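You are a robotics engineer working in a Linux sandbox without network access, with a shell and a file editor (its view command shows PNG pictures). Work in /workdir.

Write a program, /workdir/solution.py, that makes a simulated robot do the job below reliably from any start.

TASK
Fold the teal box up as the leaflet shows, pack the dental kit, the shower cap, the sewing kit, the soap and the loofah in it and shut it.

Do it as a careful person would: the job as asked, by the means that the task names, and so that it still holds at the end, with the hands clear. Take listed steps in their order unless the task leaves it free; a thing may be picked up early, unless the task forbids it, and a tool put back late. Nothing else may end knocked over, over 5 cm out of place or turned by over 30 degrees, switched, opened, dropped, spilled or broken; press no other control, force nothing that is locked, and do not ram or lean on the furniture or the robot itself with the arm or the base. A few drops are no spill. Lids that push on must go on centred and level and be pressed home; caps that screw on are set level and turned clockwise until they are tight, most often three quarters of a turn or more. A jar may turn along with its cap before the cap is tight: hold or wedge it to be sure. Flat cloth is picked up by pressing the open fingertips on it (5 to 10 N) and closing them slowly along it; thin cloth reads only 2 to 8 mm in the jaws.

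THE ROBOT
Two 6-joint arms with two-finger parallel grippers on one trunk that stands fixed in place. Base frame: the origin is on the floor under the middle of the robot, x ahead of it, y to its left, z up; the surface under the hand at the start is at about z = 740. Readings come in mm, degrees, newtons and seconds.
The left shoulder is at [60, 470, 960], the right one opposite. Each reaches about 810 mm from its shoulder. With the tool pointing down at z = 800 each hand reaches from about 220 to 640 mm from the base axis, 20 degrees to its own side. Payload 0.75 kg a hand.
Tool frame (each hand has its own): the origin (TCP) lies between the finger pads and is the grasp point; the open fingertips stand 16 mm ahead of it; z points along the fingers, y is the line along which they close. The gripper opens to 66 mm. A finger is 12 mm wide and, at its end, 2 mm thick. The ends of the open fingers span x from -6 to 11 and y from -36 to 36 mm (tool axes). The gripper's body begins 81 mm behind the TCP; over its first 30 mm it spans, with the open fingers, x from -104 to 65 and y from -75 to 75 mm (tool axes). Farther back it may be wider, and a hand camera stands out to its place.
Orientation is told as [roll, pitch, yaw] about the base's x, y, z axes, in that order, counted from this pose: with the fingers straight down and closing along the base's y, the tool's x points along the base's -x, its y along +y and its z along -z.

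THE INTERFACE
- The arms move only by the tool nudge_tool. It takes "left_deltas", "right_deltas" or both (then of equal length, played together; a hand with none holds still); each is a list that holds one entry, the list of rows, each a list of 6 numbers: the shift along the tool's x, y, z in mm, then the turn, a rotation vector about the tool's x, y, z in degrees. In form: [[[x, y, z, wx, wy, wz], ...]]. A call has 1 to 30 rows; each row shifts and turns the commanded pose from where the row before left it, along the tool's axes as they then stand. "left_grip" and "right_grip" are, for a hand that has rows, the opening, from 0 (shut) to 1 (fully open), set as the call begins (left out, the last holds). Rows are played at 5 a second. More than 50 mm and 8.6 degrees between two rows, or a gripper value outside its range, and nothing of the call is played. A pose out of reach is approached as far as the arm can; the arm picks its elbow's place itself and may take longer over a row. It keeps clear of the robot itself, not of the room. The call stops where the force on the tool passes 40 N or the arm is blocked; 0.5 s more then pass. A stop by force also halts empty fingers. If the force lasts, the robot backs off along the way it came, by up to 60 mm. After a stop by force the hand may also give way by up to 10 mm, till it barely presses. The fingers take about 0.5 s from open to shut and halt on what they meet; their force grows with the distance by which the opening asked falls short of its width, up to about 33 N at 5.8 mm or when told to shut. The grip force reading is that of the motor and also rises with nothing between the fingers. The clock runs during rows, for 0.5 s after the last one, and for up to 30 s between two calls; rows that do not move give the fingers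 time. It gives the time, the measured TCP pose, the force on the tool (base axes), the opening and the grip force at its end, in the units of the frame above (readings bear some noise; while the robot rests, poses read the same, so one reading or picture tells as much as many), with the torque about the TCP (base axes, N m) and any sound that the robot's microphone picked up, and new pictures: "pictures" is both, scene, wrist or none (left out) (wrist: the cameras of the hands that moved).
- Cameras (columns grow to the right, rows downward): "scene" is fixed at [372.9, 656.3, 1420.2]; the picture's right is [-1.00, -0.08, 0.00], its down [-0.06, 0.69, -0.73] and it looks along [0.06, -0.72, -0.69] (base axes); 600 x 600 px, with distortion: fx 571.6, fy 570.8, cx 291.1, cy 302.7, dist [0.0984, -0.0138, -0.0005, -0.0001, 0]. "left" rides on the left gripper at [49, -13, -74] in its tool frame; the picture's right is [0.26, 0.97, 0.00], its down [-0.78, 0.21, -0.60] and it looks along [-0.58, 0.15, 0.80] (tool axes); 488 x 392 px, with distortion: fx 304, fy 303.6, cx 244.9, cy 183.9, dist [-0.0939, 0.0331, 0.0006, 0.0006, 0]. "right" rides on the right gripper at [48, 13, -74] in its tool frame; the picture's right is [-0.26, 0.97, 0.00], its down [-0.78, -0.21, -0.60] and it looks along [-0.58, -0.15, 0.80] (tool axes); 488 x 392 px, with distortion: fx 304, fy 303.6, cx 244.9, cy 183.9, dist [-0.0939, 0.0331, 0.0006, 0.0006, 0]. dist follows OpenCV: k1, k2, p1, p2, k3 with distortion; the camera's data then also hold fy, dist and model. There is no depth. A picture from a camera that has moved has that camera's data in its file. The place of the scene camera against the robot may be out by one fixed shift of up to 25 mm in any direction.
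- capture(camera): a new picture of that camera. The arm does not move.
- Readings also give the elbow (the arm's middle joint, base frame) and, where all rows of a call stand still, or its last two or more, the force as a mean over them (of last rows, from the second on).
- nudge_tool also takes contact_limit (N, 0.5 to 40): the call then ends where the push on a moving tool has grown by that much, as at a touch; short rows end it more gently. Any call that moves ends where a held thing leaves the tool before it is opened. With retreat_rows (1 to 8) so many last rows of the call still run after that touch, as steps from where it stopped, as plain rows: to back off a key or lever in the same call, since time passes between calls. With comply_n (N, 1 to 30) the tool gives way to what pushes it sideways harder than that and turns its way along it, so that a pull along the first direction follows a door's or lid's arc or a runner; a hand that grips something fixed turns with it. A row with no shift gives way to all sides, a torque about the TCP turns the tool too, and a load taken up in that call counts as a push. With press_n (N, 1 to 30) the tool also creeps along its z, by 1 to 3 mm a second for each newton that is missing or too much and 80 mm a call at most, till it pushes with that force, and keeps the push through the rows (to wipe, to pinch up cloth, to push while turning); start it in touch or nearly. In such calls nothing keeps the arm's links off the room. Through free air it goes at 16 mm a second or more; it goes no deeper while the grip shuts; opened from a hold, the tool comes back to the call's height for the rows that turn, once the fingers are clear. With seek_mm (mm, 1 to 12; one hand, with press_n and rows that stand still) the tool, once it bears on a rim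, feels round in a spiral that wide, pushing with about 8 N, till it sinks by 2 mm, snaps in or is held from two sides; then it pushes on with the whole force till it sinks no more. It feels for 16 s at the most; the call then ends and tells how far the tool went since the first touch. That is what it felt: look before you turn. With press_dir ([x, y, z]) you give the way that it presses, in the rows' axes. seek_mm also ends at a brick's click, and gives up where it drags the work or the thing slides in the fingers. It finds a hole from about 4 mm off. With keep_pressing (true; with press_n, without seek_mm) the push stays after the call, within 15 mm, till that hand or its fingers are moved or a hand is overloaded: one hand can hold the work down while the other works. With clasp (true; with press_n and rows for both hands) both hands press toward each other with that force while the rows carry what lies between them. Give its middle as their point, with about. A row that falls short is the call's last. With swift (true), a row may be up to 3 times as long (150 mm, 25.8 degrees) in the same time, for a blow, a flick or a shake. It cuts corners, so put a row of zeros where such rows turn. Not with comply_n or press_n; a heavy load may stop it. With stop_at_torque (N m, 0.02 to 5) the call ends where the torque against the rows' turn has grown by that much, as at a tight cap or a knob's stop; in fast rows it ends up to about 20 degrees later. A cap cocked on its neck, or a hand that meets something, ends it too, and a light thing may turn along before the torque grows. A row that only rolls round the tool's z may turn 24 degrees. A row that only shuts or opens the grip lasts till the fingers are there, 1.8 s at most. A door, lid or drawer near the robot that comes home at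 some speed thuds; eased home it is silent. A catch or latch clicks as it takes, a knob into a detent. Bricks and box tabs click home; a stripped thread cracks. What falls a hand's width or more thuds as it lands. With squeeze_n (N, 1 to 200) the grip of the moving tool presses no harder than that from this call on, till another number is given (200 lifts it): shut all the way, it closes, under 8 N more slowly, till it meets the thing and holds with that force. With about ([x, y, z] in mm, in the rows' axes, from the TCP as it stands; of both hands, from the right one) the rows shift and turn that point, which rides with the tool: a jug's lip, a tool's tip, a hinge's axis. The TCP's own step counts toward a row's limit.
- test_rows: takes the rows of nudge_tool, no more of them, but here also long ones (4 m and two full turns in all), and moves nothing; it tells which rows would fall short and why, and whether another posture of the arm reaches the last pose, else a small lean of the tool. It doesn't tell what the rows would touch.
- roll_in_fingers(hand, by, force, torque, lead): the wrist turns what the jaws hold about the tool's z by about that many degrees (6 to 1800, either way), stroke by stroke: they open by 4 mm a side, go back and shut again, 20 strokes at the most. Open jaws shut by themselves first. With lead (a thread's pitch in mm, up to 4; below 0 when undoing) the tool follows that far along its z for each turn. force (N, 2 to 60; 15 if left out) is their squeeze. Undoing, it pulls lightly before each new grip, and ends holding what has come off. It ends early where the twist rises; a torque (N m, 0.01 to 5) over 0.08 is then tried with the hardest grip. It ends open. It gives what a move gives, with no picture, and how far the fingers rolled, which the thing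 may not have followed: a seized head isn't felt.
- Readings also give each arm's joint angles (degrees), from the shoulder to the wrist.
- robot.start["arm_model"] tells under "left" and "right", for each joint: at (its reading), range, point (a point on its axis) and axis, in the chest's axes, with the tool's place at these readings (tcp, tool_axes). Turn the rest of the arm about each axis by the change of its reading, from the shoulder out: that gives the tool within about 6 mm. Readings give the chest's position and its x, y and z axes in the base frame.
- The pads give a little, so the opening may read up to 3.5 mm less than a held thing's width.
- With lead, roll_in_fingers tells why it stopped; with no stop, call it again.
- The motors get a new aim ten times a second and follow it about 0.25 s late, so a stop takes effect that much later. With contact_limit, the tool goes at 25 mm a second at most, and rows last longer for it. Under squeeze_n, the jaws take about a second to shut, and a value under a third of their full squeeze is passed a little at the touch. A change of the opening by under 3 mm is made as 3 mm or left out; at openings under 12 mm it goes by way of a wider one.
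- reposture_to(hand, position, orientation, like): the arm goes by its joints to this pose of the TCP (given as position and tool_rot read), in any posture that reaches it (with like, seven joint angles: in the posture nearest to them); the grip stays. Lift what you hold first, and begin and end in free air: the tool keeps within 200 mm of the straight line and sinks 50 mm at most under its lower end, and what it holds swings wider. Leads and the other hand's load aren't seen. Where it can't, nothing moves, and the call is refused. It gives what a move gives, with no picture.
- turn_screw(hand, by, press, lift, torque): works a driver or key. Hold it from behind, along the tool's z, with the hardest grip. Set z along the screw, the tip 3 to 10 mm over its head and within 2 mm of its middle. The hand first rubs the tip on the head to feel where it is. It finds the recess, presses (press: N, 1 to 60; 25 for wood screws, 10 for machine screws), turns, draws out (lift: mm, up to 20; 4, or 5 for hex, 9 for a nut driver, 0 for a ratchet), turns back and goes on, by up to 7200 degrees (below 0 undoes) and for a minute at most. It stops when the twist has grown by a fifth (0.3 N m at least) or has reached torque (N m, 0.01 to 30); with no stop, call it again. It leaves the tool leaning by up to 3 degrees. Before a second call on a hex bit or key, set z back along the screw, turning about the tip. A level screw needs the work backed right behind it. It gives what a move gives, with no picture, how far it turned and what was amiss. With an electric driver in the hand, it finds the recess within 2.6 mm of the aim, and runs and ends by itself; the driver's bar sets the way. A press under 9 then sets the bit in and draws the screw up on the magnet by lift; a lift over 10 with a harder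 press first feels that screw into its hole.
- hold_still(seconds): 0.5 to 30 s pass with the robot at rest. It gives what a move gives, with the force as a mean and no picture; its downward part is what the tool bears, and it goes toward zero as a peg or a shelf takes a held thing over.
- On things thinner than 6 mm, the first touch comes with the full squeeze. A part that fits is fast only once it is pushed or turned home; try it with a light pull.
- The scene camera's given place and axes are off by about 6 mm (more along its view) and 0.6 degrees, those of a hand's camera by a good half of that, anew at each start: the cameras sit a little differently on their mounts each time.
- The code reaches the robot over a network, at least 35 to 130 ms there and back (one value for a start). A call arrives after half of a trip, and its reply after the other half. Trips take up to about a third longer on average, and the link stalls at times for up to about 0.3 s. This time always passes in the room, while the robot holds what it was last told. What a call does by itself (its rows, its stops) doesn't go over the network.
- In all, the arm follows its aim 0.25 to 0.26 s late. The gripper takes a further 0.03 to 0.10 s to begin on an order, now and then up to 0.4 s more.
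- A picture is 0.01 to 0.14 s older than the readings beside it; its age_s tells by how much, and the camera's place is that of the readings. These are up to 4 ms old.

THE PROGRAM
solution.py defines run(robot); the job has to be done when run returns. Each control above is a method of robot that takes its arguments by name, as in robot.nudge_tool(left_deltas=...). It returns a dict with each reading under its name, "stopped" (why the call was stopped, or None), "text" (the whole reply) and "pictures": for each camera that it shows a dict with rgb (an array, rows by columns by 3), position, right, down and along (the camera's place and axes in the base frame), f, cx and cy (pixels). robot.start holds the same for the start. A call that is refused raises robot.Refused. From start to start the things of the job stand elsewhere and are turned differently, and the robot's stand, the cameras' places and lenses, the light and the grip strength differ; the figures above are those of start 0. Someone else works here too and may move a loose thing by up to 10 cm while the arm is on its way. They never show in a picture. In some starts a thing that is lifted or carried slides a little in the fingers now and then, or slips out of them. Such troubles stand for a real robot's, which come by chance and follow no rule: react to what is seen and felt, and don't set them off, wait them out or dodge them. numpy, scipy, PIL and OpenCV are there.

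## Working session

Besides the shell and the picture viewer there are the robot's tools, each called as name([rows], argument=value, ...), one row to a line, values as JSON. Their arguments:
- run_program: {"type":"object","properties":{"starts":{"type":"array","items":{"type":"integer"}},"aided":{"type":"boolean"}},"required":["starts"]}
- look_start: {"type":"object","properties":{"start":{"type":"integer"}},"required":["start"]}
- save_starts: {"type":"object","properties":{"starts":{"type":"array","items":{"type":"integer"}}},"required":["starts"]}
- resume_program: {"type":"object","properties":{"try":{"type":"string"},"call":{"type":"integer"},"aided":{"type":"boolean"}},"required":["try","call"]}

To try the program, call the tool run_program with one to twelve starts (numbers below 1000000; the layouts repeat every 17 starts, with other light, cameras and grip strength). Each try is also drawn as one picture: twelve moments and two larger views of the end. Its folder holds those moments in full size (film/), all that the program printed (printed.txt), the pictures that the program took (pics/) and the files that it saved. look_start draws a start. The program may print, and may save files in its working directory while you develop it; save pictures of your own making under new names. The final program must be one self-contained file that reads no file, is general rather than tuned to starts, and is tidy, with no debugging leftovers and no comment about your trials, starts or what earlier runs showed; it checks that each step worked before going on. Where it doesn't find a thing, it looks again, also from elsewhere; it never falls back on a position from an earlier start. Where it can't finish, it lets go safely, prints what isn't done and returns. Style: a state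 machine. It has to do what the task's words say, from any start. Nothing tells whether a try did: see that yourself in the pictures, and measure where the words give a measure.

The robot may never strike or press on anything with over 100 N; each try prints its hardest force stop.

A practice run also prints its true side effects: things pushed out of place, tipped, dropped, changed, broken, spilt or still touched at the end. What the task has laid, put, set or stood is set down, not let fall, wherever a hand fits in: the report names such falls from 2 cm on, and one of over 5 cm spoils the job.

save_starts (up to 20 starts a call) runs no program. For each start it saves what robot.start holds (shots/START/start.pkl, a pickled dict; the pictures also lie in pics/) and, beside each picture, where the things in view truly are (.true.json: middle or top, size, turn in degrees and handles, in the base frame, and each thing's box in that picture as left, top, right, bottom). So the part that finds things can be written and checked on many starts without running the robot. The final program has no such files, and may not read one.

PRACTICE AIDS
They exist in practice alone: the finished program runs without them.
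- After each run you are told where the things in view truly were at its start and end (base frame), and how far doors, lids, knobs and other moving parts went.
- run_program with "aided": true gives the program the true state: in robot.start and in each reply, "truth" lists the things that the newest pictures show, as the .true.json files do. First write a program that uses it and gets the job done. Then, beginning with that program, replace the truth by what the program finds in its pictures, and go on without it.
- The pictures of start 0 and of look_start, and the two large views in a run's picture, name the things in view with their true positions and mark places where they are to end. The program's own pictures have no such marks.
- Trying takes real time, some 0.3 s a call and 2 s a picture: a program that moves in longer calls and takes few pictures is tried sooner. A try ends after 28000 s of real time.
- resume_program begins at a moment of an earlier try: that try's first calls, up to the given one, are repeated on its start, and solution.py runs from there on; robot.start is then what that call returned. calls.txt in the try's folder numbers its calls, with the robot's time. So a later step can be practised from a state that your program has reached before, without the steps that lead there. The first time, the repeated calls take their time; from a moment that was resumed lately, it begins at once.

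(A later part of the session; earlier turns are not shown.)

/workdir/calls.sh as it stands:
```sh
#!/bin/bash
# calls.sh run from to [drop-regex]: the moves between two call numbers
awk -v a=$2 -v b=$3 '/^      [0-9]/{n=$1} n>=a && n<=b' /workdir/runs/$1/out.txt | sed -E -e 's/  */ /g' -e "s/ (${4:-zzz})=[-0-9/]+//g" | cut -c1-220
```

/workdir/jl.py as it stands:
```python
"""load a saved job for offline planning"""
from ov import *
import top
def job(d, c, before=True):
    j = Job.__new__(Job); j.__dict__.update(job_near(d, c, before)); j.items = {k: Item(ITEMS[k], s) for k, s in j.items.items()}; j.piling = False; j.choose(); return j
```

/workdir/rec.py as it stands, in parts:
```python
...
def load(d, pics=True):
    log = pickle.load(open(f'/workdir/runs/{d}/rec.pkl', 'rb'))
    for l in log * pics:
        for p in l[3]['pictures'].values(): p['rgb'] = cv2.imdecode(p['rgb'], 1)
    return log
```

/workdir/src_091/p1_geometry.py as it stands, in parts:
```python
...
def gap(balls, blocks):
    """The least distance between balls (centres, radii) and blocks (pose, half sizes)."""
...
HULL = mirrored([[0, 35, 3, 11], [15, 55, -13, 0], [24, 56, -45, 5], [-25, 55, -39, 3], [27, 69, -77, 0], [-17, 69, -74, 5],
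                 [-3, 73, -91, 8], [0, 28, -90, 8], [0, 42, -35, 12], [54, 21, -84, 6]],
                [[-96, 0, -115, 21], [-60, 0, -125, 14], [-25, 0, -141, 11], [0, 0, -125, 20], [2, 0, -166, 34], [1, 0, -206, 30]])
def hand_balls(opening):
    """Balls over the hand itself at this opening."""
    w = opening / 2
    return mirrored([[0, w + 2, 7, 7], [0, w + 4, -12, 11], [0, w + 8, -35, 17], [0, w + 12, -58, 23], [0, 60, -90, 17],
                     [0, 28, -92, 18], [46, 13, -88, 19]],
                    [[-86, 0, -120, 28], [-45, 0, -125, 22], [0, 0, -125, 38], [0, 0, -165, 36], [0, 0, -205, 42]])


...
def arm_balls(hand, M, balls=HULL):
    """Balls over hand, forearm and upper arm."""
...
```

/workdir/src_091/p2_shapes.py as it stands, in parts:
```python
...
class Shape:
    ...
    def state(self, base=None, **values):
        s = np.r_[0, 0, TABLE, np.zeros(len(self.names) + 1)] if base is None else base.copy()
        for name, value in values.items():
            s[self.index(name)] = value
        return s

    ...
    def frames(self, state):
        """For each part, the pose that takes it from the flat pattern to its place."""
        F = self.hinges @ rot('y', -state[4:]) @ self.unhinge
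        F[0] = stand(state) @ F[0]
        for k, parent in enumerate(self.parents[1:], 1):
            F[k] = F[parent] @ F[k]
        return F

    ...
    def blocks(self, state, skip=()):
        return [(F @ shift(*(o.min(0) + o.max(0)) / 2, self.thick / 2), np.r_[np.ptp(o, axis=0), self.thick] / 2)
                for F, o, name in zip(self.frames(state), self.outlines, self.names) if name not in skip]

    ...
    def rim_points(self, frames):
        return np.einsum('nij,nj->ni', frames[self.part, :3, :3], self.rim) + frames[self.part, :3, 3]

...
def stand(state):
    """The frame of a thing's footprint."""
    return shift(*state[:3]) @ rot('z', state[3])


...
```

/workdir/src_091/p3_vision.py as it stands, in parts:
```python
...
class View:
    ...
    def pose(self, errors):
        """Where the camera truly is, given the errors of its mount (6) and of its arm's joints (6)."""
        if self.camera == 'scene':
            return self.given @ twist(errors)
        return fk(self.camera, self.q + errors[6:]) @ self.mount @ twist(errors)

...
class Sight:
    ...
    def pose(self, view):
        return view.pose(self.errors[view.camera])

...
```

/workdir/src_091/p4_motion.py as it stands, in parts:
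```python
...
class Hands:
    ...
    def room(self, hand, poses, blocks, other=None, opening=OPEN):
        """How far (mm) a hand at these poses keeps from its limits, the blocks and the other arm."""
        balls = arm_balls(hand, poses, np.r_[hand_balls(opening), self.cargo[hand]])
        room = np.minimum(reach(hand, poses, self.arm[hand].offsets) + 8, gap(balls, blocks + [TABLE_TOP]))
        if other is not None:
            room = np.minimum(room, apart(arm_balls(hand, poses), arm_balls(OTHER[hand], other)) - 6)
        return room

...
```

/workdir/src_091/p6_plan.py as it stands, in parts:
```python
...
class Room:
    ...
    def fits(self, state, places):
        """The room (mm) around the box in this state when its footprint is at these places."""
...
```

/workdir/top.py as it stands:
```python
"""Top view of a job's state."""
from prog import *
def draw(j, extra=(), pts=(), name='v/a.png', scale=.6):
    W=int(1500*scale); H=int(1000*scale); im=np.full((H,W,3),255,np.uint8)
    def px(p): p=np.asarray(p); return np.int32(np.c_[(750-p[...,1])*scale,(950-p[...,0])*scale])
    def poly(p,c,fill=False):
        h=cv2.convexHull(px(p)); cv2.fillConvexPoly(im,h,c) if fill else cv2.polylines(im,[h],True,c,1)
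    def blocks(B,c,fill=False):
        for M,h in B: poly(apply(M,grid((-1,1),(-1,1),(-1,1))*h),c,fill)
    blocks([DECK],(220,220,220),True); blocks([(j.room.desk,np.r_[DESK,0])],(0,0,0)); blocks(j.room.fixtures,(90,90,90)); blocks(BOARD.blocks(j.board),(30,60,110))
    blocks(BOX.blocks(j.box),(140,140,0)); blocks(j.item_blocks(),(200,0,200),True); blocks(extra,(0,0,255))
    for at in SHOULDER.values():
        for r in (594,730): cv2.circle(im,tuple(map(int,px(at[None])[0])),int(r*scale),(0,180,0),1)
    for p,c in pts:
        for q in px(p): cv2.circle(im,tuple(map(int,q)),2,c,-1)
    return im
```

```bash
cd /workdir && ./calls.sh 091_start94 521 533 '(R|L|fr|to|in|rfe|lfe|rbe|lbe)' | cut -c1-170; ./calls.sh 091_start94 754 767 '[a-zA-Z]+' | grep -v ' see ' | cut -c1-170; for d in runs/089* runs/091*; do echo -n "$(basename $d) "; grep -A40 -m1 'set_out' $d/out.txt | grep -m1 'see .* box' | grep -o 'ba=.*'; done; cat > t1.py <<'E'
from jl import *
ims=[]
for d,c in (('091_start94',521),('091_start94',533),('091_start94',754)):
    j=job(d,c); 
    ims.append(top.draw(j,scale=.5)[50:430])
cv2.imwrite('v/a.png',np.vstack(ims))
E
python3 t1.py
```

```text
 522 L[103 64 122] e[2 2 2] F[-4 8 2] g36 497,7,789/31/33 ba=34 fl=58 rw=98 lw=98
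 525 L[103 32 78] e[2 0 4] F[-6 10 1] g36 497,7,789/31/33 ba=34 rw=98 lw=98
 526 L[104 31 78] e[2 0 4] F[-3 4 1] g2 497,7,789/31/33 ba=34 rw=98 lw=98
 527 L[58 189 34] e[1 -1 4] F[-3 7 3] g2 360,156,742/18/0 ba=14 li=-3 rw=98 lw=98
 528 L[103 0 34] e[1 0 4] F[-4 3 0] g30 360,156,741/18/0 ba=14 li=-3 rw=98 lw=98
 529 L[101 2 89] e[0 2 -1] F[0 0 -4] g30 360,156,741/18/0 ba=14 li=-3 rw=98 lw=98
 530 L[15 109 202] e[1 3 0] F[6 -7 -1] g66 R[-109 -7 202] e[2 -2 2] F[-3 -3 0] g66 360,156,741/18/0 ba=14 li=-3 fl=58 rw=98 lw=98
 see 533 box [362.9 153.7 18.5 0. ] err [ 2.9 -2.3] 0.5 tilt 0 moved 1 ba=35/14 li=1/-3 fl=64/58 rw=101/98 lw=97/98
== 533 t1000 real1493 put_board_back
 755 L[18 -10 217] e[0 -1 -1] F[1 -1 -4] g66 R[-93 -343 170] e[-1 -4 1] F[-9 -1 -1] g66 401,198,741/29/0
 759 R[14 -134 59] e[-2 2 1] F[1 0 2] g30 401,198,741/29/0
 760 R[17 -134 35] e[0 2 2] F[-6 -3 3] g0 401,198,741/29/0
 761 R[18 -138 9] e[1 -2 5] F[-10 -5 6] g0 401,198,741/29/0
 762 R[19 -138 9] e[2 -2 5] F[-6 -2 10] g0 401,198,741/29/0
Trouble: the fingers stand on something
 763 L[18 -11 219] e[0 -1 0] F[1 -4 -1] g66 401,198,741/29/0
 764 L[18 -10 237] e[-1 1 -1] F[1 0 -4] g66 401,198,741/29/0
 765 R[19 -137 10] e[0 0 1] F[11 6 -2] g14 401,198,741/29/0
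 766 R[20 -143 110] e[0 -5 -8] F[5 2 -4] g14 401,198,741/29/0
== 767 t1399 real1942 review
089_start70 ba=31/33 fl=57/61 R=90/90 rfe=90/90 rbe=90/90 rw=100/98 L=90/92 lfe=90/90 lbe=90/88 lw=99/97
089_start71 ba=31/34 fl=57/61 R=90/90 rfe=90/90 rbe=90/90 rw=99/97 L=90/90 lfe=90/90 lbe=90/89 lw=100/98
089_start73 ba=35/34 fl=52/58 R=90/90 rfe=90/90 rbe=90/90 rw=98/98 L=90/90 lfe=90/90 lbe=90/90 lw=101/97
089_start74 ba=32/34 fl=56/58 R=90/90 rfe=90/90 rbe=90/88 rw=97/97 L=90/90 lfe=90/90 lbe=90/91 lw=94/96
089_start76 ba=26/28 fl=55/60 R=90/90 rfe=90/90 rbe=90/90 rw=98/97 L=90/90 lfe=90/90 lbe=90/88 lw=97/98
089_start77 ba=33/34 fl=61/59 R=90/90 rfe=90/90 rbe=90/89 rw=95/97 L=90/90 lfe=90/90 lbe=90/89 lw=97/98
089_start78 ba=32/34 fl=56/60 R=90/89 rfe=90/90 rbe=90/87 rw=98/97 L=90/90 lfe=90/90 lbe=90/89 lw=99/98
089_start80 ba=32/33 fl=58/60 R=90/90 rfe=90/90 rbe=90/88 rw=98/97 L=90/90 lfe=90/90 lbe=90/90 lw=99/98
091_start79 ba=31/34 fl=56/59 R=90/90 rfe=90/90 rbe=90/87 rw=99/98 L=90/90 lfe=90/90 lbe=90/91 lw=96/94
091_start81 ba=32/33 fl=51/58 R=90/90 rfe=90/90 rbe=90/91 rw=93/94 L=90/90 lfe=90/90 lbe=90/87 lw=98/98
091_start82 ba=32/33 fl=54/57 R=90/90 rfe=90/90 rbe=90/87 rw=95/97 L=90/90 lfe=90/90 lbe=90/90 lw=100/98
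091_start84 ba=31/34 fl=56/59 R=90/90 rfe=90/90 rbe=90/90 rw=97/97 L=90/90 lfe=90/90 lbe=90/90 lw=99/97
091_start87 ba=32/34 fl=55/59 R=90/91 rfe=90/90 rbe=90/90 rw=99/98 L=90/91 lfe=90/90 lbe=90/90 lw=101/98
091_start93 ba=32/34 fl=60/60 R=90/90 rfe=90/90 rbe=90/90 rw=97/98 L=90/90 lfe=90/90 lbe=90/88 lw=100/98
091_start94 ba=35/14 li=1/-3 fl=64/58 R=90/89 rfe=90/90 rbe=90/90 rw=101/98 L=90/90 lfe=90/90 lbe=90/89 lw=97/98
091_start97 ba=31/33 fl=61/58 R=90/90 rfe=90/90 rbe=90/91 rw=97/98 L=90/90 lfe=90/90 lbe=90/89 lw=97/98
```

View /workdir/v/a.png

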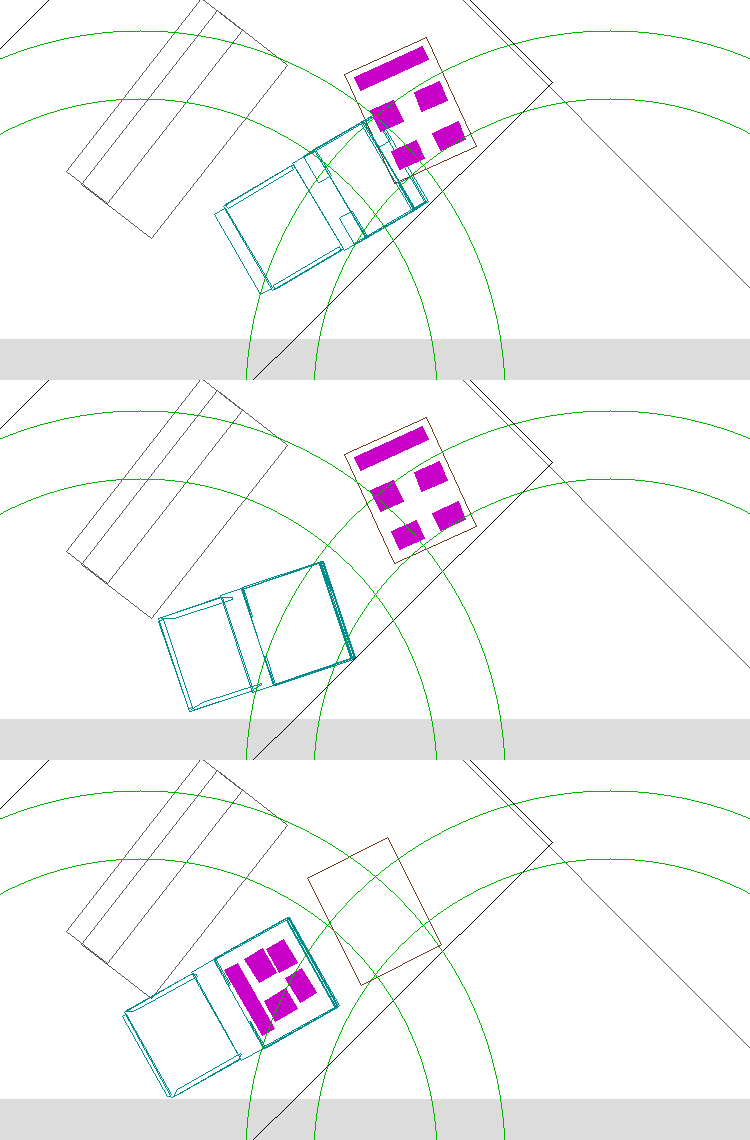

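```bash
cd /workdir && ls runs/091_start94/pics | sed -n '/^5[23]/p' | head -20; cat > t1.py <<'E'
from jl import *
j=job('091_start94',533); print(j.box)
j0=job('091_start94',521)
import pickle
print(DECK, COLUMN, j.room.fixtures[:3])
lv=BOX.state(j.box,back=34,lid=0,flap=58)
print('fits', j.room.fits(lv, stand(lv)[None]))
rim=BOX.rim_points(BOX.frames(lv))
for n,b in (('fix',j.room.fixtures),('deck',[DECK])): print(n, gap((rim,0),b))
E
python3 t1.py; sed -n '522,530p' runs/091_start94/calls.txt | cut -c1-200; sed -n 1,40p ov.py
```

```text
520_left.json
520_left.png
521_scene.json
521_scene.png
524_left.json
524_left.png
525_right.json
525_right.png
526_scene.json
526_scene.png
530_left.json
530_left.png
[362.9 153.7 740.   18.5   0.   90.   90.   90.   34.6   0.8  64.2  90.   90.   90.  100.7  90.   90.   90.   97.2]
(array([[   1.,    0.,    0., -328.],
       [   0.,    1.,    0.,    0.],
       [   0.,    0.,    1.,  336.],
       [   0.,    0.,    0.,    1.]]), array([ 500., 1000.,  500.])) (array([[  1.,   0.,   0.,   0.],
       [  0.,   1.,   0.,   0.],
       [  0.,   0.,   1., 500.],
       [  0.,   0.,   0.,   1.]]), array([ 80.,  80., 500.])) [(array([[  0.8,   0.3,  -0.5, 600.8],
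       [ -0.6,   0.4,  -0.7, 381. ],
       [  0. ,   0.9,   0.5, 869.9],
       [  0. ,   0. ,   0. ,   1. ]]), array([220., 160.,  10.])), (array([[  0.8,   0.6,   0. , 647.8],
       [ -0.6,   0.8,   0. , 441.4],
       [  0. ,   0. ,   1. , 870. ],
       [  0. ,   0. ,   0. ,   1. ]]), array([220.,  52., 140.])), (array([[  -0.7,   -0.7,    0. , -355.9],
       [   0.7,   -0.7,    0. , 1277.4],
       [   0. ,    0. ,    1. ,  740. ],
       [   0. ,    0. ,    0. ,    1. ]]), array([ 500., 2000., 2000.]))]
fits [23.3]
fix 70.58530781300968
deck 23.341465843509354
522 986.8 s nudge_tool
523 986.9 s capture
524 987.0 s capture
525 988.7 s nudge_tool
526 990.1 s nudge_tool
527 995.4 s nudge_tool
528 997.5 s nudge_tool
529 998.7 s nudge_tool
530 1000.5 s nudge_tool
"""ov.py run call... : the pictures of these calls with the outline of the job saved next after them (or before, with -b)"""
import sys, glob, re, rec, devjob
from tv import *
def job_near(d, c, before=False):
    ns = sorted(int(re.findall(r'job(\d+)', f)[0]) for f in glob.glob(f'/workdir/runs/{d}/job*.pkl'))
    n = next((n for n in ns[::-1] if n <= c), ns[0]) if before else next((n for n in ns if n >= c), ns[-1])
    return pickle.load(open(f'/workdir/runs/{d}/job{n}.pkl', 'rb'))
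job_after = job_near
def at(L, c):
    return max(i for i, l in enumerate(L) if l[0] <= c)
def views_at(L, c):
    c = at(L, c)
    r = next(l[3] for l in L[c::-1] if 'left_position' in l[3])
    return [View(k, dict(p, rgb=cv2.imdecode(p['rgb'], 1)), None if k == 'scene' else A(k, r)) for k, p in L[c][3]['pictures'].items()]
def true_box(L, c, like):
    T = {}
    for l in L[:at(L, c) + 1]: T.update({t['name'].replace('teal box ', ''): t for t in l[3].get('truth') or []})
    return BOX.state(like, **{n: T.get(devjob.tname(n, T), {}).get('now', 0) for n in BOX.names[1:]}), T
if __name__ == '__main__':
    before = '-b' in sys.argv; args = [a for a in sys.argv[1:] if a != '-b']
    d = args[0]; L = rec.load(d, False); ims = []
    for c in map(int, args[1:]):
        J = job_near(d, c, before)
        ims += [draw(J['sight'], v, [(BOX, J['box'])] + [(ITEMS[n], s) for n, s in J['items'].items()]) for v in views_at(L, c)]
    tile(ims, min(3, len(ims)), 1.3 if len(ims) < 4 else 1.1)
```

```bash
cd /workdir && python3 ov.py 091_start94 531 532 533; cat > t1.py <<'E'
from jl import *
L=rec.load('091_start94',False)
r=next(l[3] for l in L if l[0]==527)
a=Arm('left',r); j=job('091_start94',533); a.offsets=j.hands.arm['left'].offsets
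lv=BOX.state(j.box,back=34,lid=0,flap=58)
P=a.pose(); print(P, r['left_elbow'])
c,rad=arm_balls('left',P,hand_balls(36))
B=BOX.blocks(lv,TRAY+['base'])
for p,q in zip(c,rad): print(p.round(),q,round(float(gap((p[None],q),B))))
print(HULL, hand_balls(36))
E
python3 t1.py; grep -n -A22 'def arm_balls' src/p1_geometry.py;  grep -n -B6 -A12 'def hand_balls' src/p1_geometry.py
```

```text
[[ -0.3   0.9   0.  460.1]
 [  0.9   0.3  -0.  186.7]
 [ -0.    0.   -1.  789.6]
 [  0.    0.    0.    1. ]] [254.0, 332.1, 1152.0]
[479. 193. 783.] 7.0 89
[481. 194. 802.] 11.0 95
[485. 195. 825.] 17.0 99
[488. 197. 848.] 23.0 99
[517. 206. 880.] 17.0 99
[486. 196. 882.] 18.0 99
[458. 235. 877.] 19.0 77
[441. 180. 783.] 7.0 87
[439. 180. 802.] 11.0 92
[435. 179. 825.] 17.0 94
[431. 178. 848.] 23.0 93
[403. 168. 879.] 17.0 99
[433. 179. 882.] 18.0 99
[433. 227. 877.] 19.0 74
[487. 106. 910.] 28.0 99
[474. 145. 915.] 22.0 99
[460. 188. 915.] 38.0 99
[459. 188. 955.] 36.0 99
[459. 188. 995.] 42.0 99
[ 425.  212. 1017.] 33.0 99
[ 391.  237. 1044.] 33.0 99
[ 357.  261. 1071.] 33.0 99
[ 322.  285. 1098.] 33.0 99
[ 288.  309. 1126.] 33.0 99
[ 254.  333. 1153.] 48.0 99
[ 222.  356. 1121.] 38.0 99
[ 189.  379. 1089.] 38.0 99
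[ 157.  402. 1057.] 38.0 99
[ 125.  424. 1024.] 38.0 99
[[   0.   35.    3.   11.]
 [  15.   55.  -13.    0.]
 [  24.   56.  -45.    5.]
 [ -25.   55.  -39.    3.]
 [  27.   69.  -77.    0.]
 [ -17.   69.  -74.    5.]
 [  -3.   73.  -91.    8.]
 [   0.   28.  -90.    8.]
 [   0.   42.  -35.   12.]
 [  54.   21.  -84.    6.]
 [   0.  -35.    3.   11.]
 [  15.  -55.  -13.    0.]
 [  24.  -56.  -45.    5.]
 [ -25.  -55.  -39.    3.]
 [  27.  -69.  -77.    0.]
 [ -17.  -69.  -74.    5.]
 [  -3.  -73.  -91.    8.]
 [   0.  -28.  -90.    8.]
 [   0.  -42.  -35.   12.]
 [  54.  -21.  -84.    6.]
 [ -96.    0. -115.   21.]
 [ -60.    0. -125.   14.]
 [ -25.    0. -141.   11.]
 [   0.    0. -125.   20.]
 [   2.    0. -166.   34.]
 [   1.    0. -206.   30.]] [[   0.   20.    7.    7.]
 [   0.   22.  -12.   11.]
 [   0.   26.  -35.   17.]
 [   0.   30.  -58.   23.]
 [   0.   60.  -90.   17.]
 [   0.   28.  -92.   18.]
 [  46.   13.  -88.   19.]
 [   0.  -20.    7.    7.]
 [   0.  -22.  -12.   11.]
 [   0.  -26.  -35.   17.]
 [   0.  -30.  -58.   23.]
 [   0.  -60.  -90.   17.]
 [   0.  -28.  -92.   18.]
 [  46.  -13.  -88.   19.]
 [ -86.    0. -120.   28.]
 [ -45.    0. -125.   22.]
 [   0.    0. -125.   38.]
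 [   0.    0. -165.   36.]
 [   0.    0. -205.   42.]]
195:def arm_balls(hand, M, balls=HULL):
196-    """Balls over hand, forearm and upper arm."""
197-    _, elbow, wrist = solve(hand, M)
198-    t = np.arange(1, 7)[:, None] / 6
199-    fore = wrist[..., None, :] + t * (elbow - wrist)[..., None, :]
200-    upper = elbow[..., None, :] + t[:4] * (SHOULDER[hand] - elbow)[..., None, :]
201-    return np.concatenate([apply(M, balls[:, :3]), fore, upper], -2), np.r_[balls[:, 3], [33] * 5, 48, [38] * 4]
202-
203-
204-def reach(hand, M, offsets, sunk=0):
205-    """The room (about mm) left to the ends of the joints and to the robot's body.
206-
207-    The joints are off by the offsets, and the command of a hand that presses is sunk below its pose.
208-    """
209-    q, _, wrist = solve(hand, M)
210-    q, span = q - offsets, norm(wrist - SHOULDER[hand])
211-    joints = np.minimum.reduce([596 - span, span - 170, 3 * (67.5 - q[..., 1]), 3 * (150 - abs(q[..., 3])),
212-                                3 * (121 - q[..., 4]), 3 * (q[..., 4] - 12), 3 * (167 - abs(q[..., 5]))])
213-    body = np.array(gap(placed(HULL, shift(z=-sunk) @ M), BODY) + 8)
214-    near = (joints > -10) & (body > 0) & (body < 60)
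215-    body[near] = np.minimum(body[near], gap(placed(HULL, shift(z=-sunk) @ fk(hand, q[near])), BODY))
216-    return np.minimum(joints + 10, body)
217-
143-# Balls (x, y, z, radius in the tool frame) over the hull that the robot keeps clear of itself.
144-HULL = mirrored([[0, 35, 3, 11], [15, 55, -13, 0], [24, 56, -45, 5], [-25, 55, -39, 3], [27, 69, -77, 0], [-17, 69, -74, 5],
145-                 [-3, 73, -91, 8], [0, 28, -90, 8], [0, 42, -35, 12], [54, 21, -84, 6]],
146-                [[-96, 0, -115, 21], [-60, 0, -125, 14], [-25, 0, -141, 11], [0, 0, -125, 20], [2, 0, -166, 34], [1, 0, -206, 30]])
147-
148-
149:def hand_balls(opening):
150-    """Balls over the hand itself at this opening."""
151-    w = opening / 2
152-    return mirrored([[0, w + 2, 7, 7], [0, w + 4, -12, 11], [0, w + 8, -35, 17], [0, w + 12, -58, 23], [0, 60, -90, 17],
153-                     [0, 28, -92, 18], [46, 13, -88, 19]],
154-                    [[-86, 0, -120, 28], [-45, 0, -125, 22], [0, 0, -125, 38], [0, 0, -165, 36], [0, 0, -205, 42]])
155-
156-
157-def placed(balls, M):
158-    return apply(M, balls[:, :3]), balls[:, 3]
159-
160-
161-def solve(hand, M):
```

View /workdir/v/a.png

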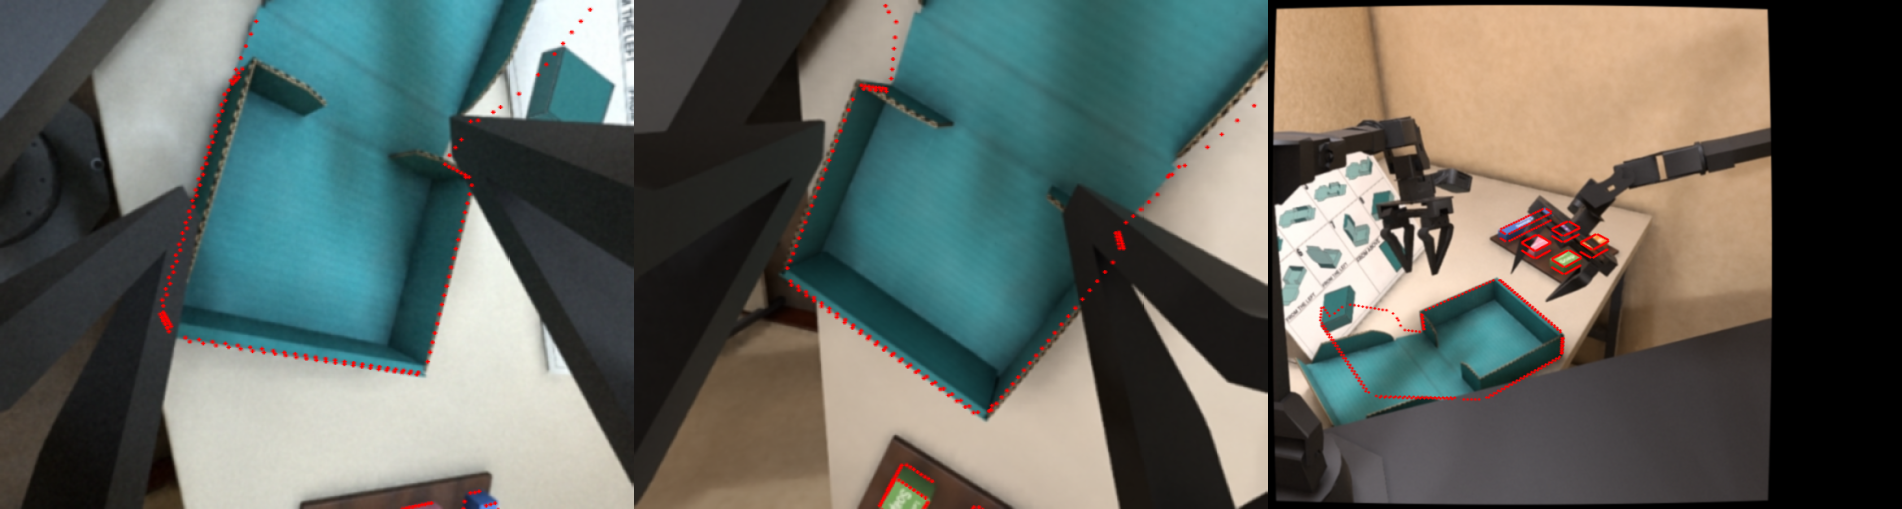

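```bash
cd /workdir && cat dream.py; grep -n -A14 'def rockings' src/*.py; grep -n -A8 'def rim_points' src/p2_shapes.py; grep -n -B2 -A22 'def __init__' src/p2_shapes.py | head -70
```

```text
"""The state machine on a kinematic robot with ideal perception and ideal folds."""
import os, sys, time, pickle, traceback
import prog
from prog import *
from fake import Fake
from world import BOX as BX, BOARD as BD, LEAF, desk
np.set_printoptions(precision=0, suppress=True, linewidth=200)
LAY = pickle.load(open('layouts.pkl', 'rb'))
Arm.setpoint = lambda s, M, load: fk(s.name, ik(s.name, M) - s.offsets)
Hands.capture = lambda s, *c: (setattr(s.robot, 'pics', s.robot.pics + len(c)), [])[1]
Sight.fit = lambda s, shape, views, state, *a: (state, 0, 999)
Sight.follow = lambda s, shape, views, state, *a: (state.copy(), 0, 999)
Sight.agreement = lambda s, shape, views, states: np.zeros(len(states))
class Robot(Fake):
    pics = 0
    def nudge_tool(s, **k):
        r = super().nudge_tool(**k)
        for h in HANDS:
            if k.get(h + '_grip') == 0:
                s.w[h] = 2.5
                if k.get('squeeze_n') == ITEM_SQUEEZE:
                    it = min(s.job.items.values(), key=lambda i: norm(i.state[:3] - s.job.hands.arm[h].aim[:3, 3]))
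                    s.w[h] = it.shape.size[int(abs(stand(it.state)[:3, 1] @ s.cmd[h][:3, 1]) > .7)] - 2
            s.low = min(getattr(s, 'low', 99), reach(h, s.cmd[h], 0))
            if reach(h, s.cmd[h], 0) < 8: s.job.say('LOW%.0f' % reach(h, s.cmd[h], 0))
        s.clicks = 1
        return dict(s.reply(), text='click')
class Dream(Job):
    def survey(s):
        rng = np.random.default_rng(s.n); s.offs = {h: rng.uniform(-1, 1, 6) * [1.4, .3, .4, 2.7, 3.3, 3.5] * (s.n > 16) for h in HANDS}
        for h in HANDS: s.hands.arm[h].offsets = s.offs[h]; s.hands.arm[h].aim = s.hands.arm[h].pose()
        n = s.n % 17; s.box = BOX.state(x=BX[n][0], y=BX[n][1], yaw=BX[n][2]); s.board = BOARD.state(x=BD[n][0], y=BD[n][1], yaw=BD[n][2])
        for name, shape in ITEMS.items():
            t = LAY[n][1].get(name)
            if t: s.items[name] = Item(shape, shape.state(x=t['centre'][0], y=t['centre'][1], z=748, yaw=t['yaw']))
            else: s.done.add(name); s.say('NO ' + name)
        s.room = Room(desk(n), np.array([*LEAF[n][:2], TABLE, LEAF[n][2]]), s.offs); s.refresh_room(); s.board_home = s.board.copy()
        return s.choose
    def choose(s):
        if set(sum(STAGES, [])) <= s.done and not getattr(s, 'kept', 0):
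            s.kept = 1; st = s.state; s.state = s.step = s.plan = None; pickle.dump(s, open('/workdir/dreams/%d.pkl' % s.n, 'wb')); s.state = st
        return super().choose()
    def say(s, t): s.log.append(t)
    def push_board(s, goal, tol): s.say('board%s' % (goal[:2] - s.board[:2])); r = super().push_board(goal, tol); s.say('left%.0f' % r); return r
    def slide_along(s, paths, press, push):
        super().slide_along(paths, press, push)
        for hand, path in paths.items(): s.say('%s:%s%.0f' % ('drag' if press > 5 else 'push' if len(paths) < 2 else 'CLASP', hand[0], np.degrees(np.arccos(-path[0][2, 2] * .99999))))
        if len(paths) == 2:
            M = path[-1] @ inv(path[0]); new = s.board.copy(); new[:3] = apply(M, s.board[:3]); new[3] += atand(M[1, 0], M[0, 0]); s.items = s.imagine(s.box, new).items; s.board = new
        elif press == 3:
            d = path[-1][:2, 3] - path[0][:2, 3]; d *= 1 - 12 / norm(d); s.board[:2] += d
            for it in s.items.values(): it.state[:2] += d * (it.state[2] > 747)
    def move_box(s):
        r = super().move_box(); s.say('->%s' % s.box[[0, 1, 3, 4]]); return r
    def set_out(s):
        r = super().set_out(); s.say('=>%s' % s.box[[0, 1, 3]]); return r
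    def fold(s):
        s.say('%s:%s%.0f' % (''.join(w[0] for w in s.step.name.split('_')), s.plan.hand[0].upper(), s.plan.margin)); return super().fold()
    def put(s, n, way):
        super().put(n, way); s.say(n[:2] + ':' + way.hand[0] + '%.0f' % np.degrees(np.arccos(-way.grip[2, 2] * .99999)) + ('' if in_box(s.items[n], s.box, 4) else '~'))
    def pinch_along(s, hand, *a): s.say(hand[0] + '>'); super().pinch_along(hand, *a)
    def recover(s, t): s.say('TROUBLE(%s)' % t); return super().recover(t)
if __name__ == '__main__':
    import io, contextlib
    for arg in sys.argv[1:]:
        n = int(arg.split('start')[-1].split(':')[0].split('m')[0])
        r = Robot(n % 17); t = time.time(); j = Dream(r); r.job = j; j.n = n; j.log = []
        if ':' in arg:
            d = pickle.load(open('/workdir/runs/%s/job%s.pkl' % tuple(arg.split(':')), 'rb')); hands = d.pop('hands'); j.__dict__.update(d); j.kept = 1; j.tries = Counter(); j.state = j.choose
            j.items = {k: Item(ITEMS[k], s) for k, s in j.items.items()}
            for h in HANDS: j.hands.arm[h].offsets = hands.arm[h].offsets; j.hands.arm[h].aim = j.hands.arm[h].pose()
        elif os.environ.get('PACK') or 'm' in arg:
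            j = pickle.load(open('/workdir/dreams/%d.pkl' % n, 'rb')); r = j.hands.robot; j.state = j.choose; j.log = []
            for k, v in Dream(Robot(0)).__dict__.items(): j.__dict__.setdefault(k, v)
            j.items = {k: Item(ITEMS[k], s.state) for k, s in j.items.items()}
        if 'm' in arg:
            rng = np.random.default_rng([n, int(arg.split('m')[1])])
            while True:
                name = list(j.items)[rng.integers(len(j.items))]; shape, st = j.items[name]; a = rng.uniform(0, 360)
                new = st + np.r_[rng.uniform(30, 100) * np.array([cosd(a), sind(a)]), 0, rng.uniform(-20, 20), 0]
                if BOARD.bears(j.board, new[:3]) and gap((apply(stand(new), outline_points(shape)), 0), j.item_blocks(name)) > 3: break
            j.items[name] = Item(shape, new); j.say('MOVED %s %s' % (name[:2], (new - st)[:2]))
        n = arg
        try:
            with contextlib.redirect_stdout(io.StringIO()): j.run()
        except Exception: traceback.print_exc()
        print(n, ' '.join(j.log).replace('. ', ' ').replace('.]', ']').replace('  ', ' '), '| DONE' if 'shut' in j.done else '| FAIL', 'sim %.0f calls %d pics %d cpu %.0f low %.0f' % (r.t, r.calls // 2, r.pics, time.time() - t, r.low), flush=True)
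src/p2_shapes.py:147:def rockings(state):
src/p2_shapes.py-148-    """The box lying on its base, and on its lid."""
src/p2_shapes.py-149-    return [BOX.state(state, tilt=tilt) for tilt in (0, state[BOX.index('back')])]
src/p2_shapes.py-150-
src/p2_shapes.py-151-
src/p2_shapes.py-152-def bends(state, locked):
src/p2_shapes.py-153-    """The ways in which the creases of the box in this state may be off."""
src/p2_shapes.py-154-    bent = {name: 8 for name in BOX.names[1:]
src/p2_shapes.py-155-            if name not in locked and abs(state[BOX.index(name.split('_')[0] if 'ear' in name else name)]) > 5}
src/p2_shapes.py-156-    linked = []
src/p2_shapes.py-157-    if 20 < state[BOX.index('top')] + state[BOX.index('inner')] < 140:
src/p2_shapes.py-158-        linked.append(BOX.modes(top=15, inner=-15))
src/p2_shapes.py-159-    if state[4] and 'back' not in locked:
src/p2_shapes.py-160-        linked.append(BOX.modes(tilt=bent.pop('back', 8), back=8))
src/p2_shapes.py-161-    elif 'back' in bent:
62:    def rim_points(self, frames):
63-        return np.einsum('nij,nj->ni', frames[self.part, :3, :3], self.rim) + frames[self.part, :3, 3]
64-
65-    def covers(self, frames, eye, rays, within=np.inf):
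66-        """Which of the rays from the eye meet the shape, within so many of their lengths."""
67-        start = np.einsum('kji,kj->ki', frames[:, :3, :3], eye - frames[:, :3, 3])[:, None]
68-        way = rays @ frames[:, :3, :3]
69-        far = (self.thick / 2 - start[..., 2:]) / (way[..., 2:] + 1e-12)
70-        hit = start + far * way
7-    """
8-
9:    def __init__(self, paint, thick, parts):
10-        self.paint, self.thick, self.names = paint, thick, list(parts)
11-        self.parents = [self.names.index(p) if p else None for p, _, _ in parts.values()]
12-        self.hinges = np.array([shift(x, y, thick / 2) @ rot('z', a) for _, (x, y, a), _ in parts.values()])
13-        self.unhinge = inv(self.hinges)
14-        self.outlines = [cv2.convexHull(np.float32(o))[:, 0].astype(float) for _, _, o in parts.values()]
15-        self.sides = np.zeros((len(parts), max(map(len, self.outlines)), 3))
16-        rim = []
17-        for k, outline in enumerate(self.outlines):
18-            for i, (a, b) in enumerate(zip(outline, np.roll(outline, -1, 0))):
19-                length = norm(b - a)
20-                out = np.array([b[1] - a[1], a[0] - b[0]]) / length
21-                self.sides[k, i] = *out, -out @ a
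22-                n = int((length - 4) / min(8, np.ptp(outline, axis=0).max() / 12))
23-                rim += [[k, *(a + (b - a) * t), z, *out, 0] for t in (np.arange(n) + 1) / (n + 1) for z in (0, thick)]
24-        rim = np.array(rim)
25-        self.part, self.rim, self.outward = rim[:, 0].astype(int), rim[:, 1:4], rim[:, 4:]
26-
27-    def index(self, name):
28-        """Where a state holds this value or the angle of this part."""
29-        return (['x', 'y', 'z', 'yaw', 'tilt'] + self.names[1:]).index(name)
30-
31-    def state(self, base=None, **values):
--
115-
116-class Cuboid(Shape):
117:    def __init__(self, paint, length, width, height):
118-        super().__init__(paint, height, {'body': (None, (0, 0, 0), span(length / 2, -width / 2, width / 2))})
119-        self.size = np.array([length, width, height], float)
120-
121-    def silhouette(self, frames, eye):
122-        """The foot of the sides that the eye sees and, since these may lie in shadow, the whole rim of the top."""
123-        sight, side = self.rim_points(frames) - eye, self.outward @ frames[0, :3, :3].T
124-        n = np.flatnonzero((self.rim[:, 2] > 0) | ((sight * side).sum(1) < 0))
125-        return n, across(np.cross(side[n], [0, 0, 1]), sight[n], side[n])
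126-
127-
128-def blank():
129-    """The box's pattern: x to the right, y toward the lid, the origin under the middle of the base."""
130-    parts = {'base': (None, (0, 86.5, -90), span(101.5, -86.5, 86.5)),
131-             'front': ('base', (0, -86.5, -90), span(101.5, -86.5, -137.6)),
132-             'top': ('front', (0, -137.6, -90), span(98.5, -137.6, -144.4)),
133-             'inner': ('top', (0, -144.4, -90), span(98.5, -144.4, -194.3, 96.5)),
134-             'back': ('base', (0, 86.5, 90), span(101.5, 86.5, 137.6)),
135-             'lid': ('back', (0, 137.6, 90), span(97.5, 137.6, 300.7)),
136-             'flap': ('lid', (0, 300.7, 90), span(92, 300.7, 344, 80))}
137-    for name, s in (('right', 1), ('left', -1)):
138-        parts[name] = ('base', (101.5 * s, 0, 90 - 90 * s), [(x * s, y) for x in (101.5, 153) for y in (-83, 83)])
139-        for end, e in (('front', -1), ('back', 1)):
```

```bash
cd /workdir && cat pushes.py | head -40; timeout 500 python3 pushes.py 089 091 2>&1 | tail -40 | cut -c1-200
```

```text
import sys,glob,pickle,re,numpy as np
from prog import *
np.set_printoptions(precision=2,suppress=True,linewidth=200)
D=[]
for d in sorted(sum((glob.glob('/workdir/runs/%s*'%a) for a in sys.argv[1:]),[])):
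    if not glob.glob(d+'/out.txt') or not glob.glob(d+'/rec.pkl'): continue
    T=open(d+'/out.txt').read()
    if 'make_room' not in T: continue
    L=pickle.load(open(d+'/rec.pkl','rb'))
    J=pickle.load(open(sorted(glob.glob(d+'/job*.pkl'),key=lambda f:int(re.findall(r'job(\d+)',f)[0]))[-1],'rb'))
    B=[(int(c),np.array(s.split(),float)) for c,s in re.findall(r'see (\d+) board \[([^]]*)\]',T)]
    for (c0,b0),(c1,b1) in zip(B,B[1:]):
        if c1-c0>20: continue
        for h in HANDS:
            P=[]
            for c,name,args,r,_ in L:
                if c0<c<c1 and h+'_deltas' in args:
                    a=Arm(h,r); a.offsets=J['hands'].arm[h].offsets; M=a.pose()
                    if apply(M,MID)[2]<750: P.append(M)
            if len(P)>3:
                F=inv(stand(np.r_[b0,0])); p=[apply(F@M,MID) for M in P]; R=(F@P[1])[:3,:3]
                mv=apply(F,b1[:3])[:2]
                print(d[14:],c0,h[0],'from',p[1].round(),'to',p[-1].round(),'moved',mv.round(),'turn %.1f'%(b1[3]-b0[3]),'z',R[:,2],'y',R[:,1],'x',R[:,0]); D.append((p[1],p[-1],mv,b1[3]-b0[3],R))
pickle.dump(D,open('pushes.pkl','wb'))
089_start70 64 l from [-76. 132.   0.] to [-22.  36.   1.] moved [ 53. -86.] turn 1.5 z [ 0.46 -0.18 -0.87] y [ 0.81 -0.3   0.5 ] x [ 0.35  0.94 -0.  ]
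089_start70 492 r from [ -36. -137.   -3.] to [-27.  10.  -1.] moved [ 34. 124.] turn -12.3 z [-0.   -0.01 -1.  ] y [-0.99 -0.1   0.  ] x [ 0.1  -0.99  0.01]
089_start70 506 r from [110. -36.   2.] to [ 68. -38.   1.] moved [-23.  15.] turn -8.2 z [ 0.24  0.44 -0.86] y [ 0.89 -0.47  0.01] x [0.4  0.77 0.5 ]
089_start73 232 r from [ 40. 134.   5.] to [ 5. 15.  6.] moved [ -25. -112.] turn 2.6 z [ 0.5   0.02 -0.86] y [-0.05  1.   -0.  ] x [-0.86 -0.04 -0.5 ]
089_start73 550 r from [ -39. -131.   -3.] to [-11. -15.  -2.] moved [ 37. 111.] turn -3.2 z [ 0.18 -0.18 -0.97] y [-0.7   0.67 -0.25] x [-0.7  -0.72  0.01]
089_start74 64 r from [-105.   38.    1.] to [13. -6.  1.] moved [109. -27.] turn 5.1 z [ 0.06  0.49 -0.87] y [0.1  0.86 0.5 ] x [-0.99  0.12 -0.  ]
089_start74 484 r from [105. -42.   1.] to [-9. -5.  2.] moved [-104.   48.] turn -6.7 z [ 0.42  0.28 -0.86] y [ 0.55 -0.84 -0.01] x [0.72 0.47 0.5 ]
089_start76 135 r from [-112.   -5.    3.] to [20.  2.  6.] moved [105.  44.] turn 23.1 z [-0.41  0.29 -0.86] y [-0.71  0.49  0.51] x [-0.57 -0.82 -0.01]
089_start76 587 r from [104. -54.   4.] to [ 28. -12.   5.] moved [-74.  43.] turn -0.8 z [ 0.57  0.36 -0.73] y [ 0.52 -0.85 -0.01] x [0.63 0.38 0.68]
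089_start76 648 r from [104.  -4.   3.] to [ 53. -36.   0.] moved [-44.  -2.] turn -12.1 z [ 0.15  0.66 -0.74] y [0.16 0.72 0.68] x [-0.98  0.22 -0.  ]
089_start76 662 l from [-36. 135.   2.] to [-14.  89.   2.] moved [ 15. -40.] turn -1.1 z [ 0.67 -0.   -0.74] y [ 0.74 -0.01  0.67] x [0.01 1.   0.01]
089_start77 66 r from [-104.  -43.    3.] to [24. 13.  2.] moved [121.  50.] turn 0.3 z [-0.2   0.47 -0.86] y [-0.33  0.8   0.5 ] x [-0.92 -0.38  0.  ]
089_start77 511 r from [104.  24.   0.] to [-53. -18.   1.] moved [-155.  -14.] turn -2.4 z [-0.25  0.63 -0.74] y [ 0.28 -0.68 -0.68] x [0.93 0.37 0.  ]
089_start77 526 l from [-105.   39.    5.] to [-49.  25.   5.] moved [ 43. -12.] turn -8.1 z [ 0.24  0.11 -0.97] y [-0.41  0.91 -0.  ] x [-0.88 -0.4  -0.26]
089_start77 585 l from [-85. 137.   7.] to [-86. 106.   7.] moved [ 11. -14.] turn 5.2 z [ 0.57  0.37 -0.73] y [0.62 0.39 0.68] x [-0.54  0.84  0.01]
089_start77 600 r from [111.  59.   1.] to [100.  51.   1.] moved [-26.  -5.] turn 4.9 z [-0.31  0.6  -0.74] y [-0.34  0.66  0.67] x [-0.89 -0.46  0.  ]
089_start80 81 l from [-103.   40.    6.] to [ 21. -12.   8.] moved [116.  -9.] turn -3.4 z [ 0.51  0.02 -0.86] y [-0.03  1.    0.  ] x [-0.86 -0.02 -0.51]
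089_start80 534 r from [111. -45.   1.] to [  6. -16.   4.] moved [-82.  35.] turn -16.9 z [-0.06  0.67 -0.74] y [-0.07  0.73  0.68] x [-1.   -0.09 -0.  ]
091_start82 64 l from [-65. 133.   1.] to [-5. 32.  1.] moved [  59. -104.] turn -0.3 z [ 0.63  0.21 -0.74] y [ 0.32 -0.95  0.  ] x [0.7  0.24 0.67]
091_start82 64 r from [ -64. -140.    2.] to [  -8. -240.    0.] moved [  59. -104.] turn -0.3 z [-0.01 -0.   -1.  ] y [-0.95 -0.33  0.01] x [ 0.33 -0.95  0.  ]
091_start82 529 r from [  71. -134.    3.] to [ 18. -17.   3.] moved [-68. 102.] turn 8.8 z [ 0.25  0.1  -0.96] y [0.9  0.34 0.27] x [-0.35  0.94  0.  ]
091_start87 544 l from [-64. 134.   7.] to [-110.  221.    7.] moved [-40.  92.] turn -3.5 z [ 0.46 -0.2  -0.86] y [0.4  0.92 0.  ] x [-0.79  0.34 -0.5 ]
091_start87 544 r from [ -67. -139.   -4.] to [-118.  -38.   -1.] moved [-40.  92.] turn -3.5 z [-0.   -0.01 -1.  ] y [-0.93 -0.38  0.  ] x [ 0.38 -0.93  0.01]
091_start93 136 r from [-108.   13.    2.] to [21. -6.  0.] moved [118. -11.] turn 0.2 z [-0.08  0.49 -0.87] y [-0.15  0.85  0.5 ] x [-0.99 -0.17 -0.  ]
091_start93 487 r from [103.  -9.   3.] to [-20.   0.   2.] moved [-103.   53.] turn -28.1 z [ 0.39  0.55 -0.74] y [ 0.81 -0.58 -0.  ] x [0.43 0.6  0.67]
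091_start94 96 r from [-105.  -44.    3.] to [ 7. -1.  4.] moved [103.  49.] turn 2.0 z [-0.19  0.47 -0.86] y [-0.33  0.8   0.51] x [-0.93 -0.38  0.  ]
091_start94 539 r from [103.  12.   2.] to [-26. -10.   3.] moved [-123.  -10.] turn -2.2 z [-0.24  0.63 -0.74] y [ 0.27 -0.69 -0.67] x [0.93 0.36 0.01]
091_start97 96 l from [-65. 142.   7.] to [44. 87.  7.] moved [113. -50.] turn -0.8 z [ 0.79  0.02 -0.61] y [-0.03  1.    0.  ] x [-0.61 -0.01 -0.79]
091_start97 96 r from [ -70. -135.    1.] to [  50. -184.    2.] moved [113. -50.] turn -0.8 z [-0.19  0.19 -0.96] y [-0.7   0.66  0.27] x [-0.69 -0.73 -0.  ]
091_start97 651 r from [106. -45.   3.] to [-24.  15.   4.] moved [-115.   62.] turn -6.0 z [-0.03  0.67 -0.74] y [ 0.03 -0.74 -0.67] x [1.   0.04 0.  ]
```

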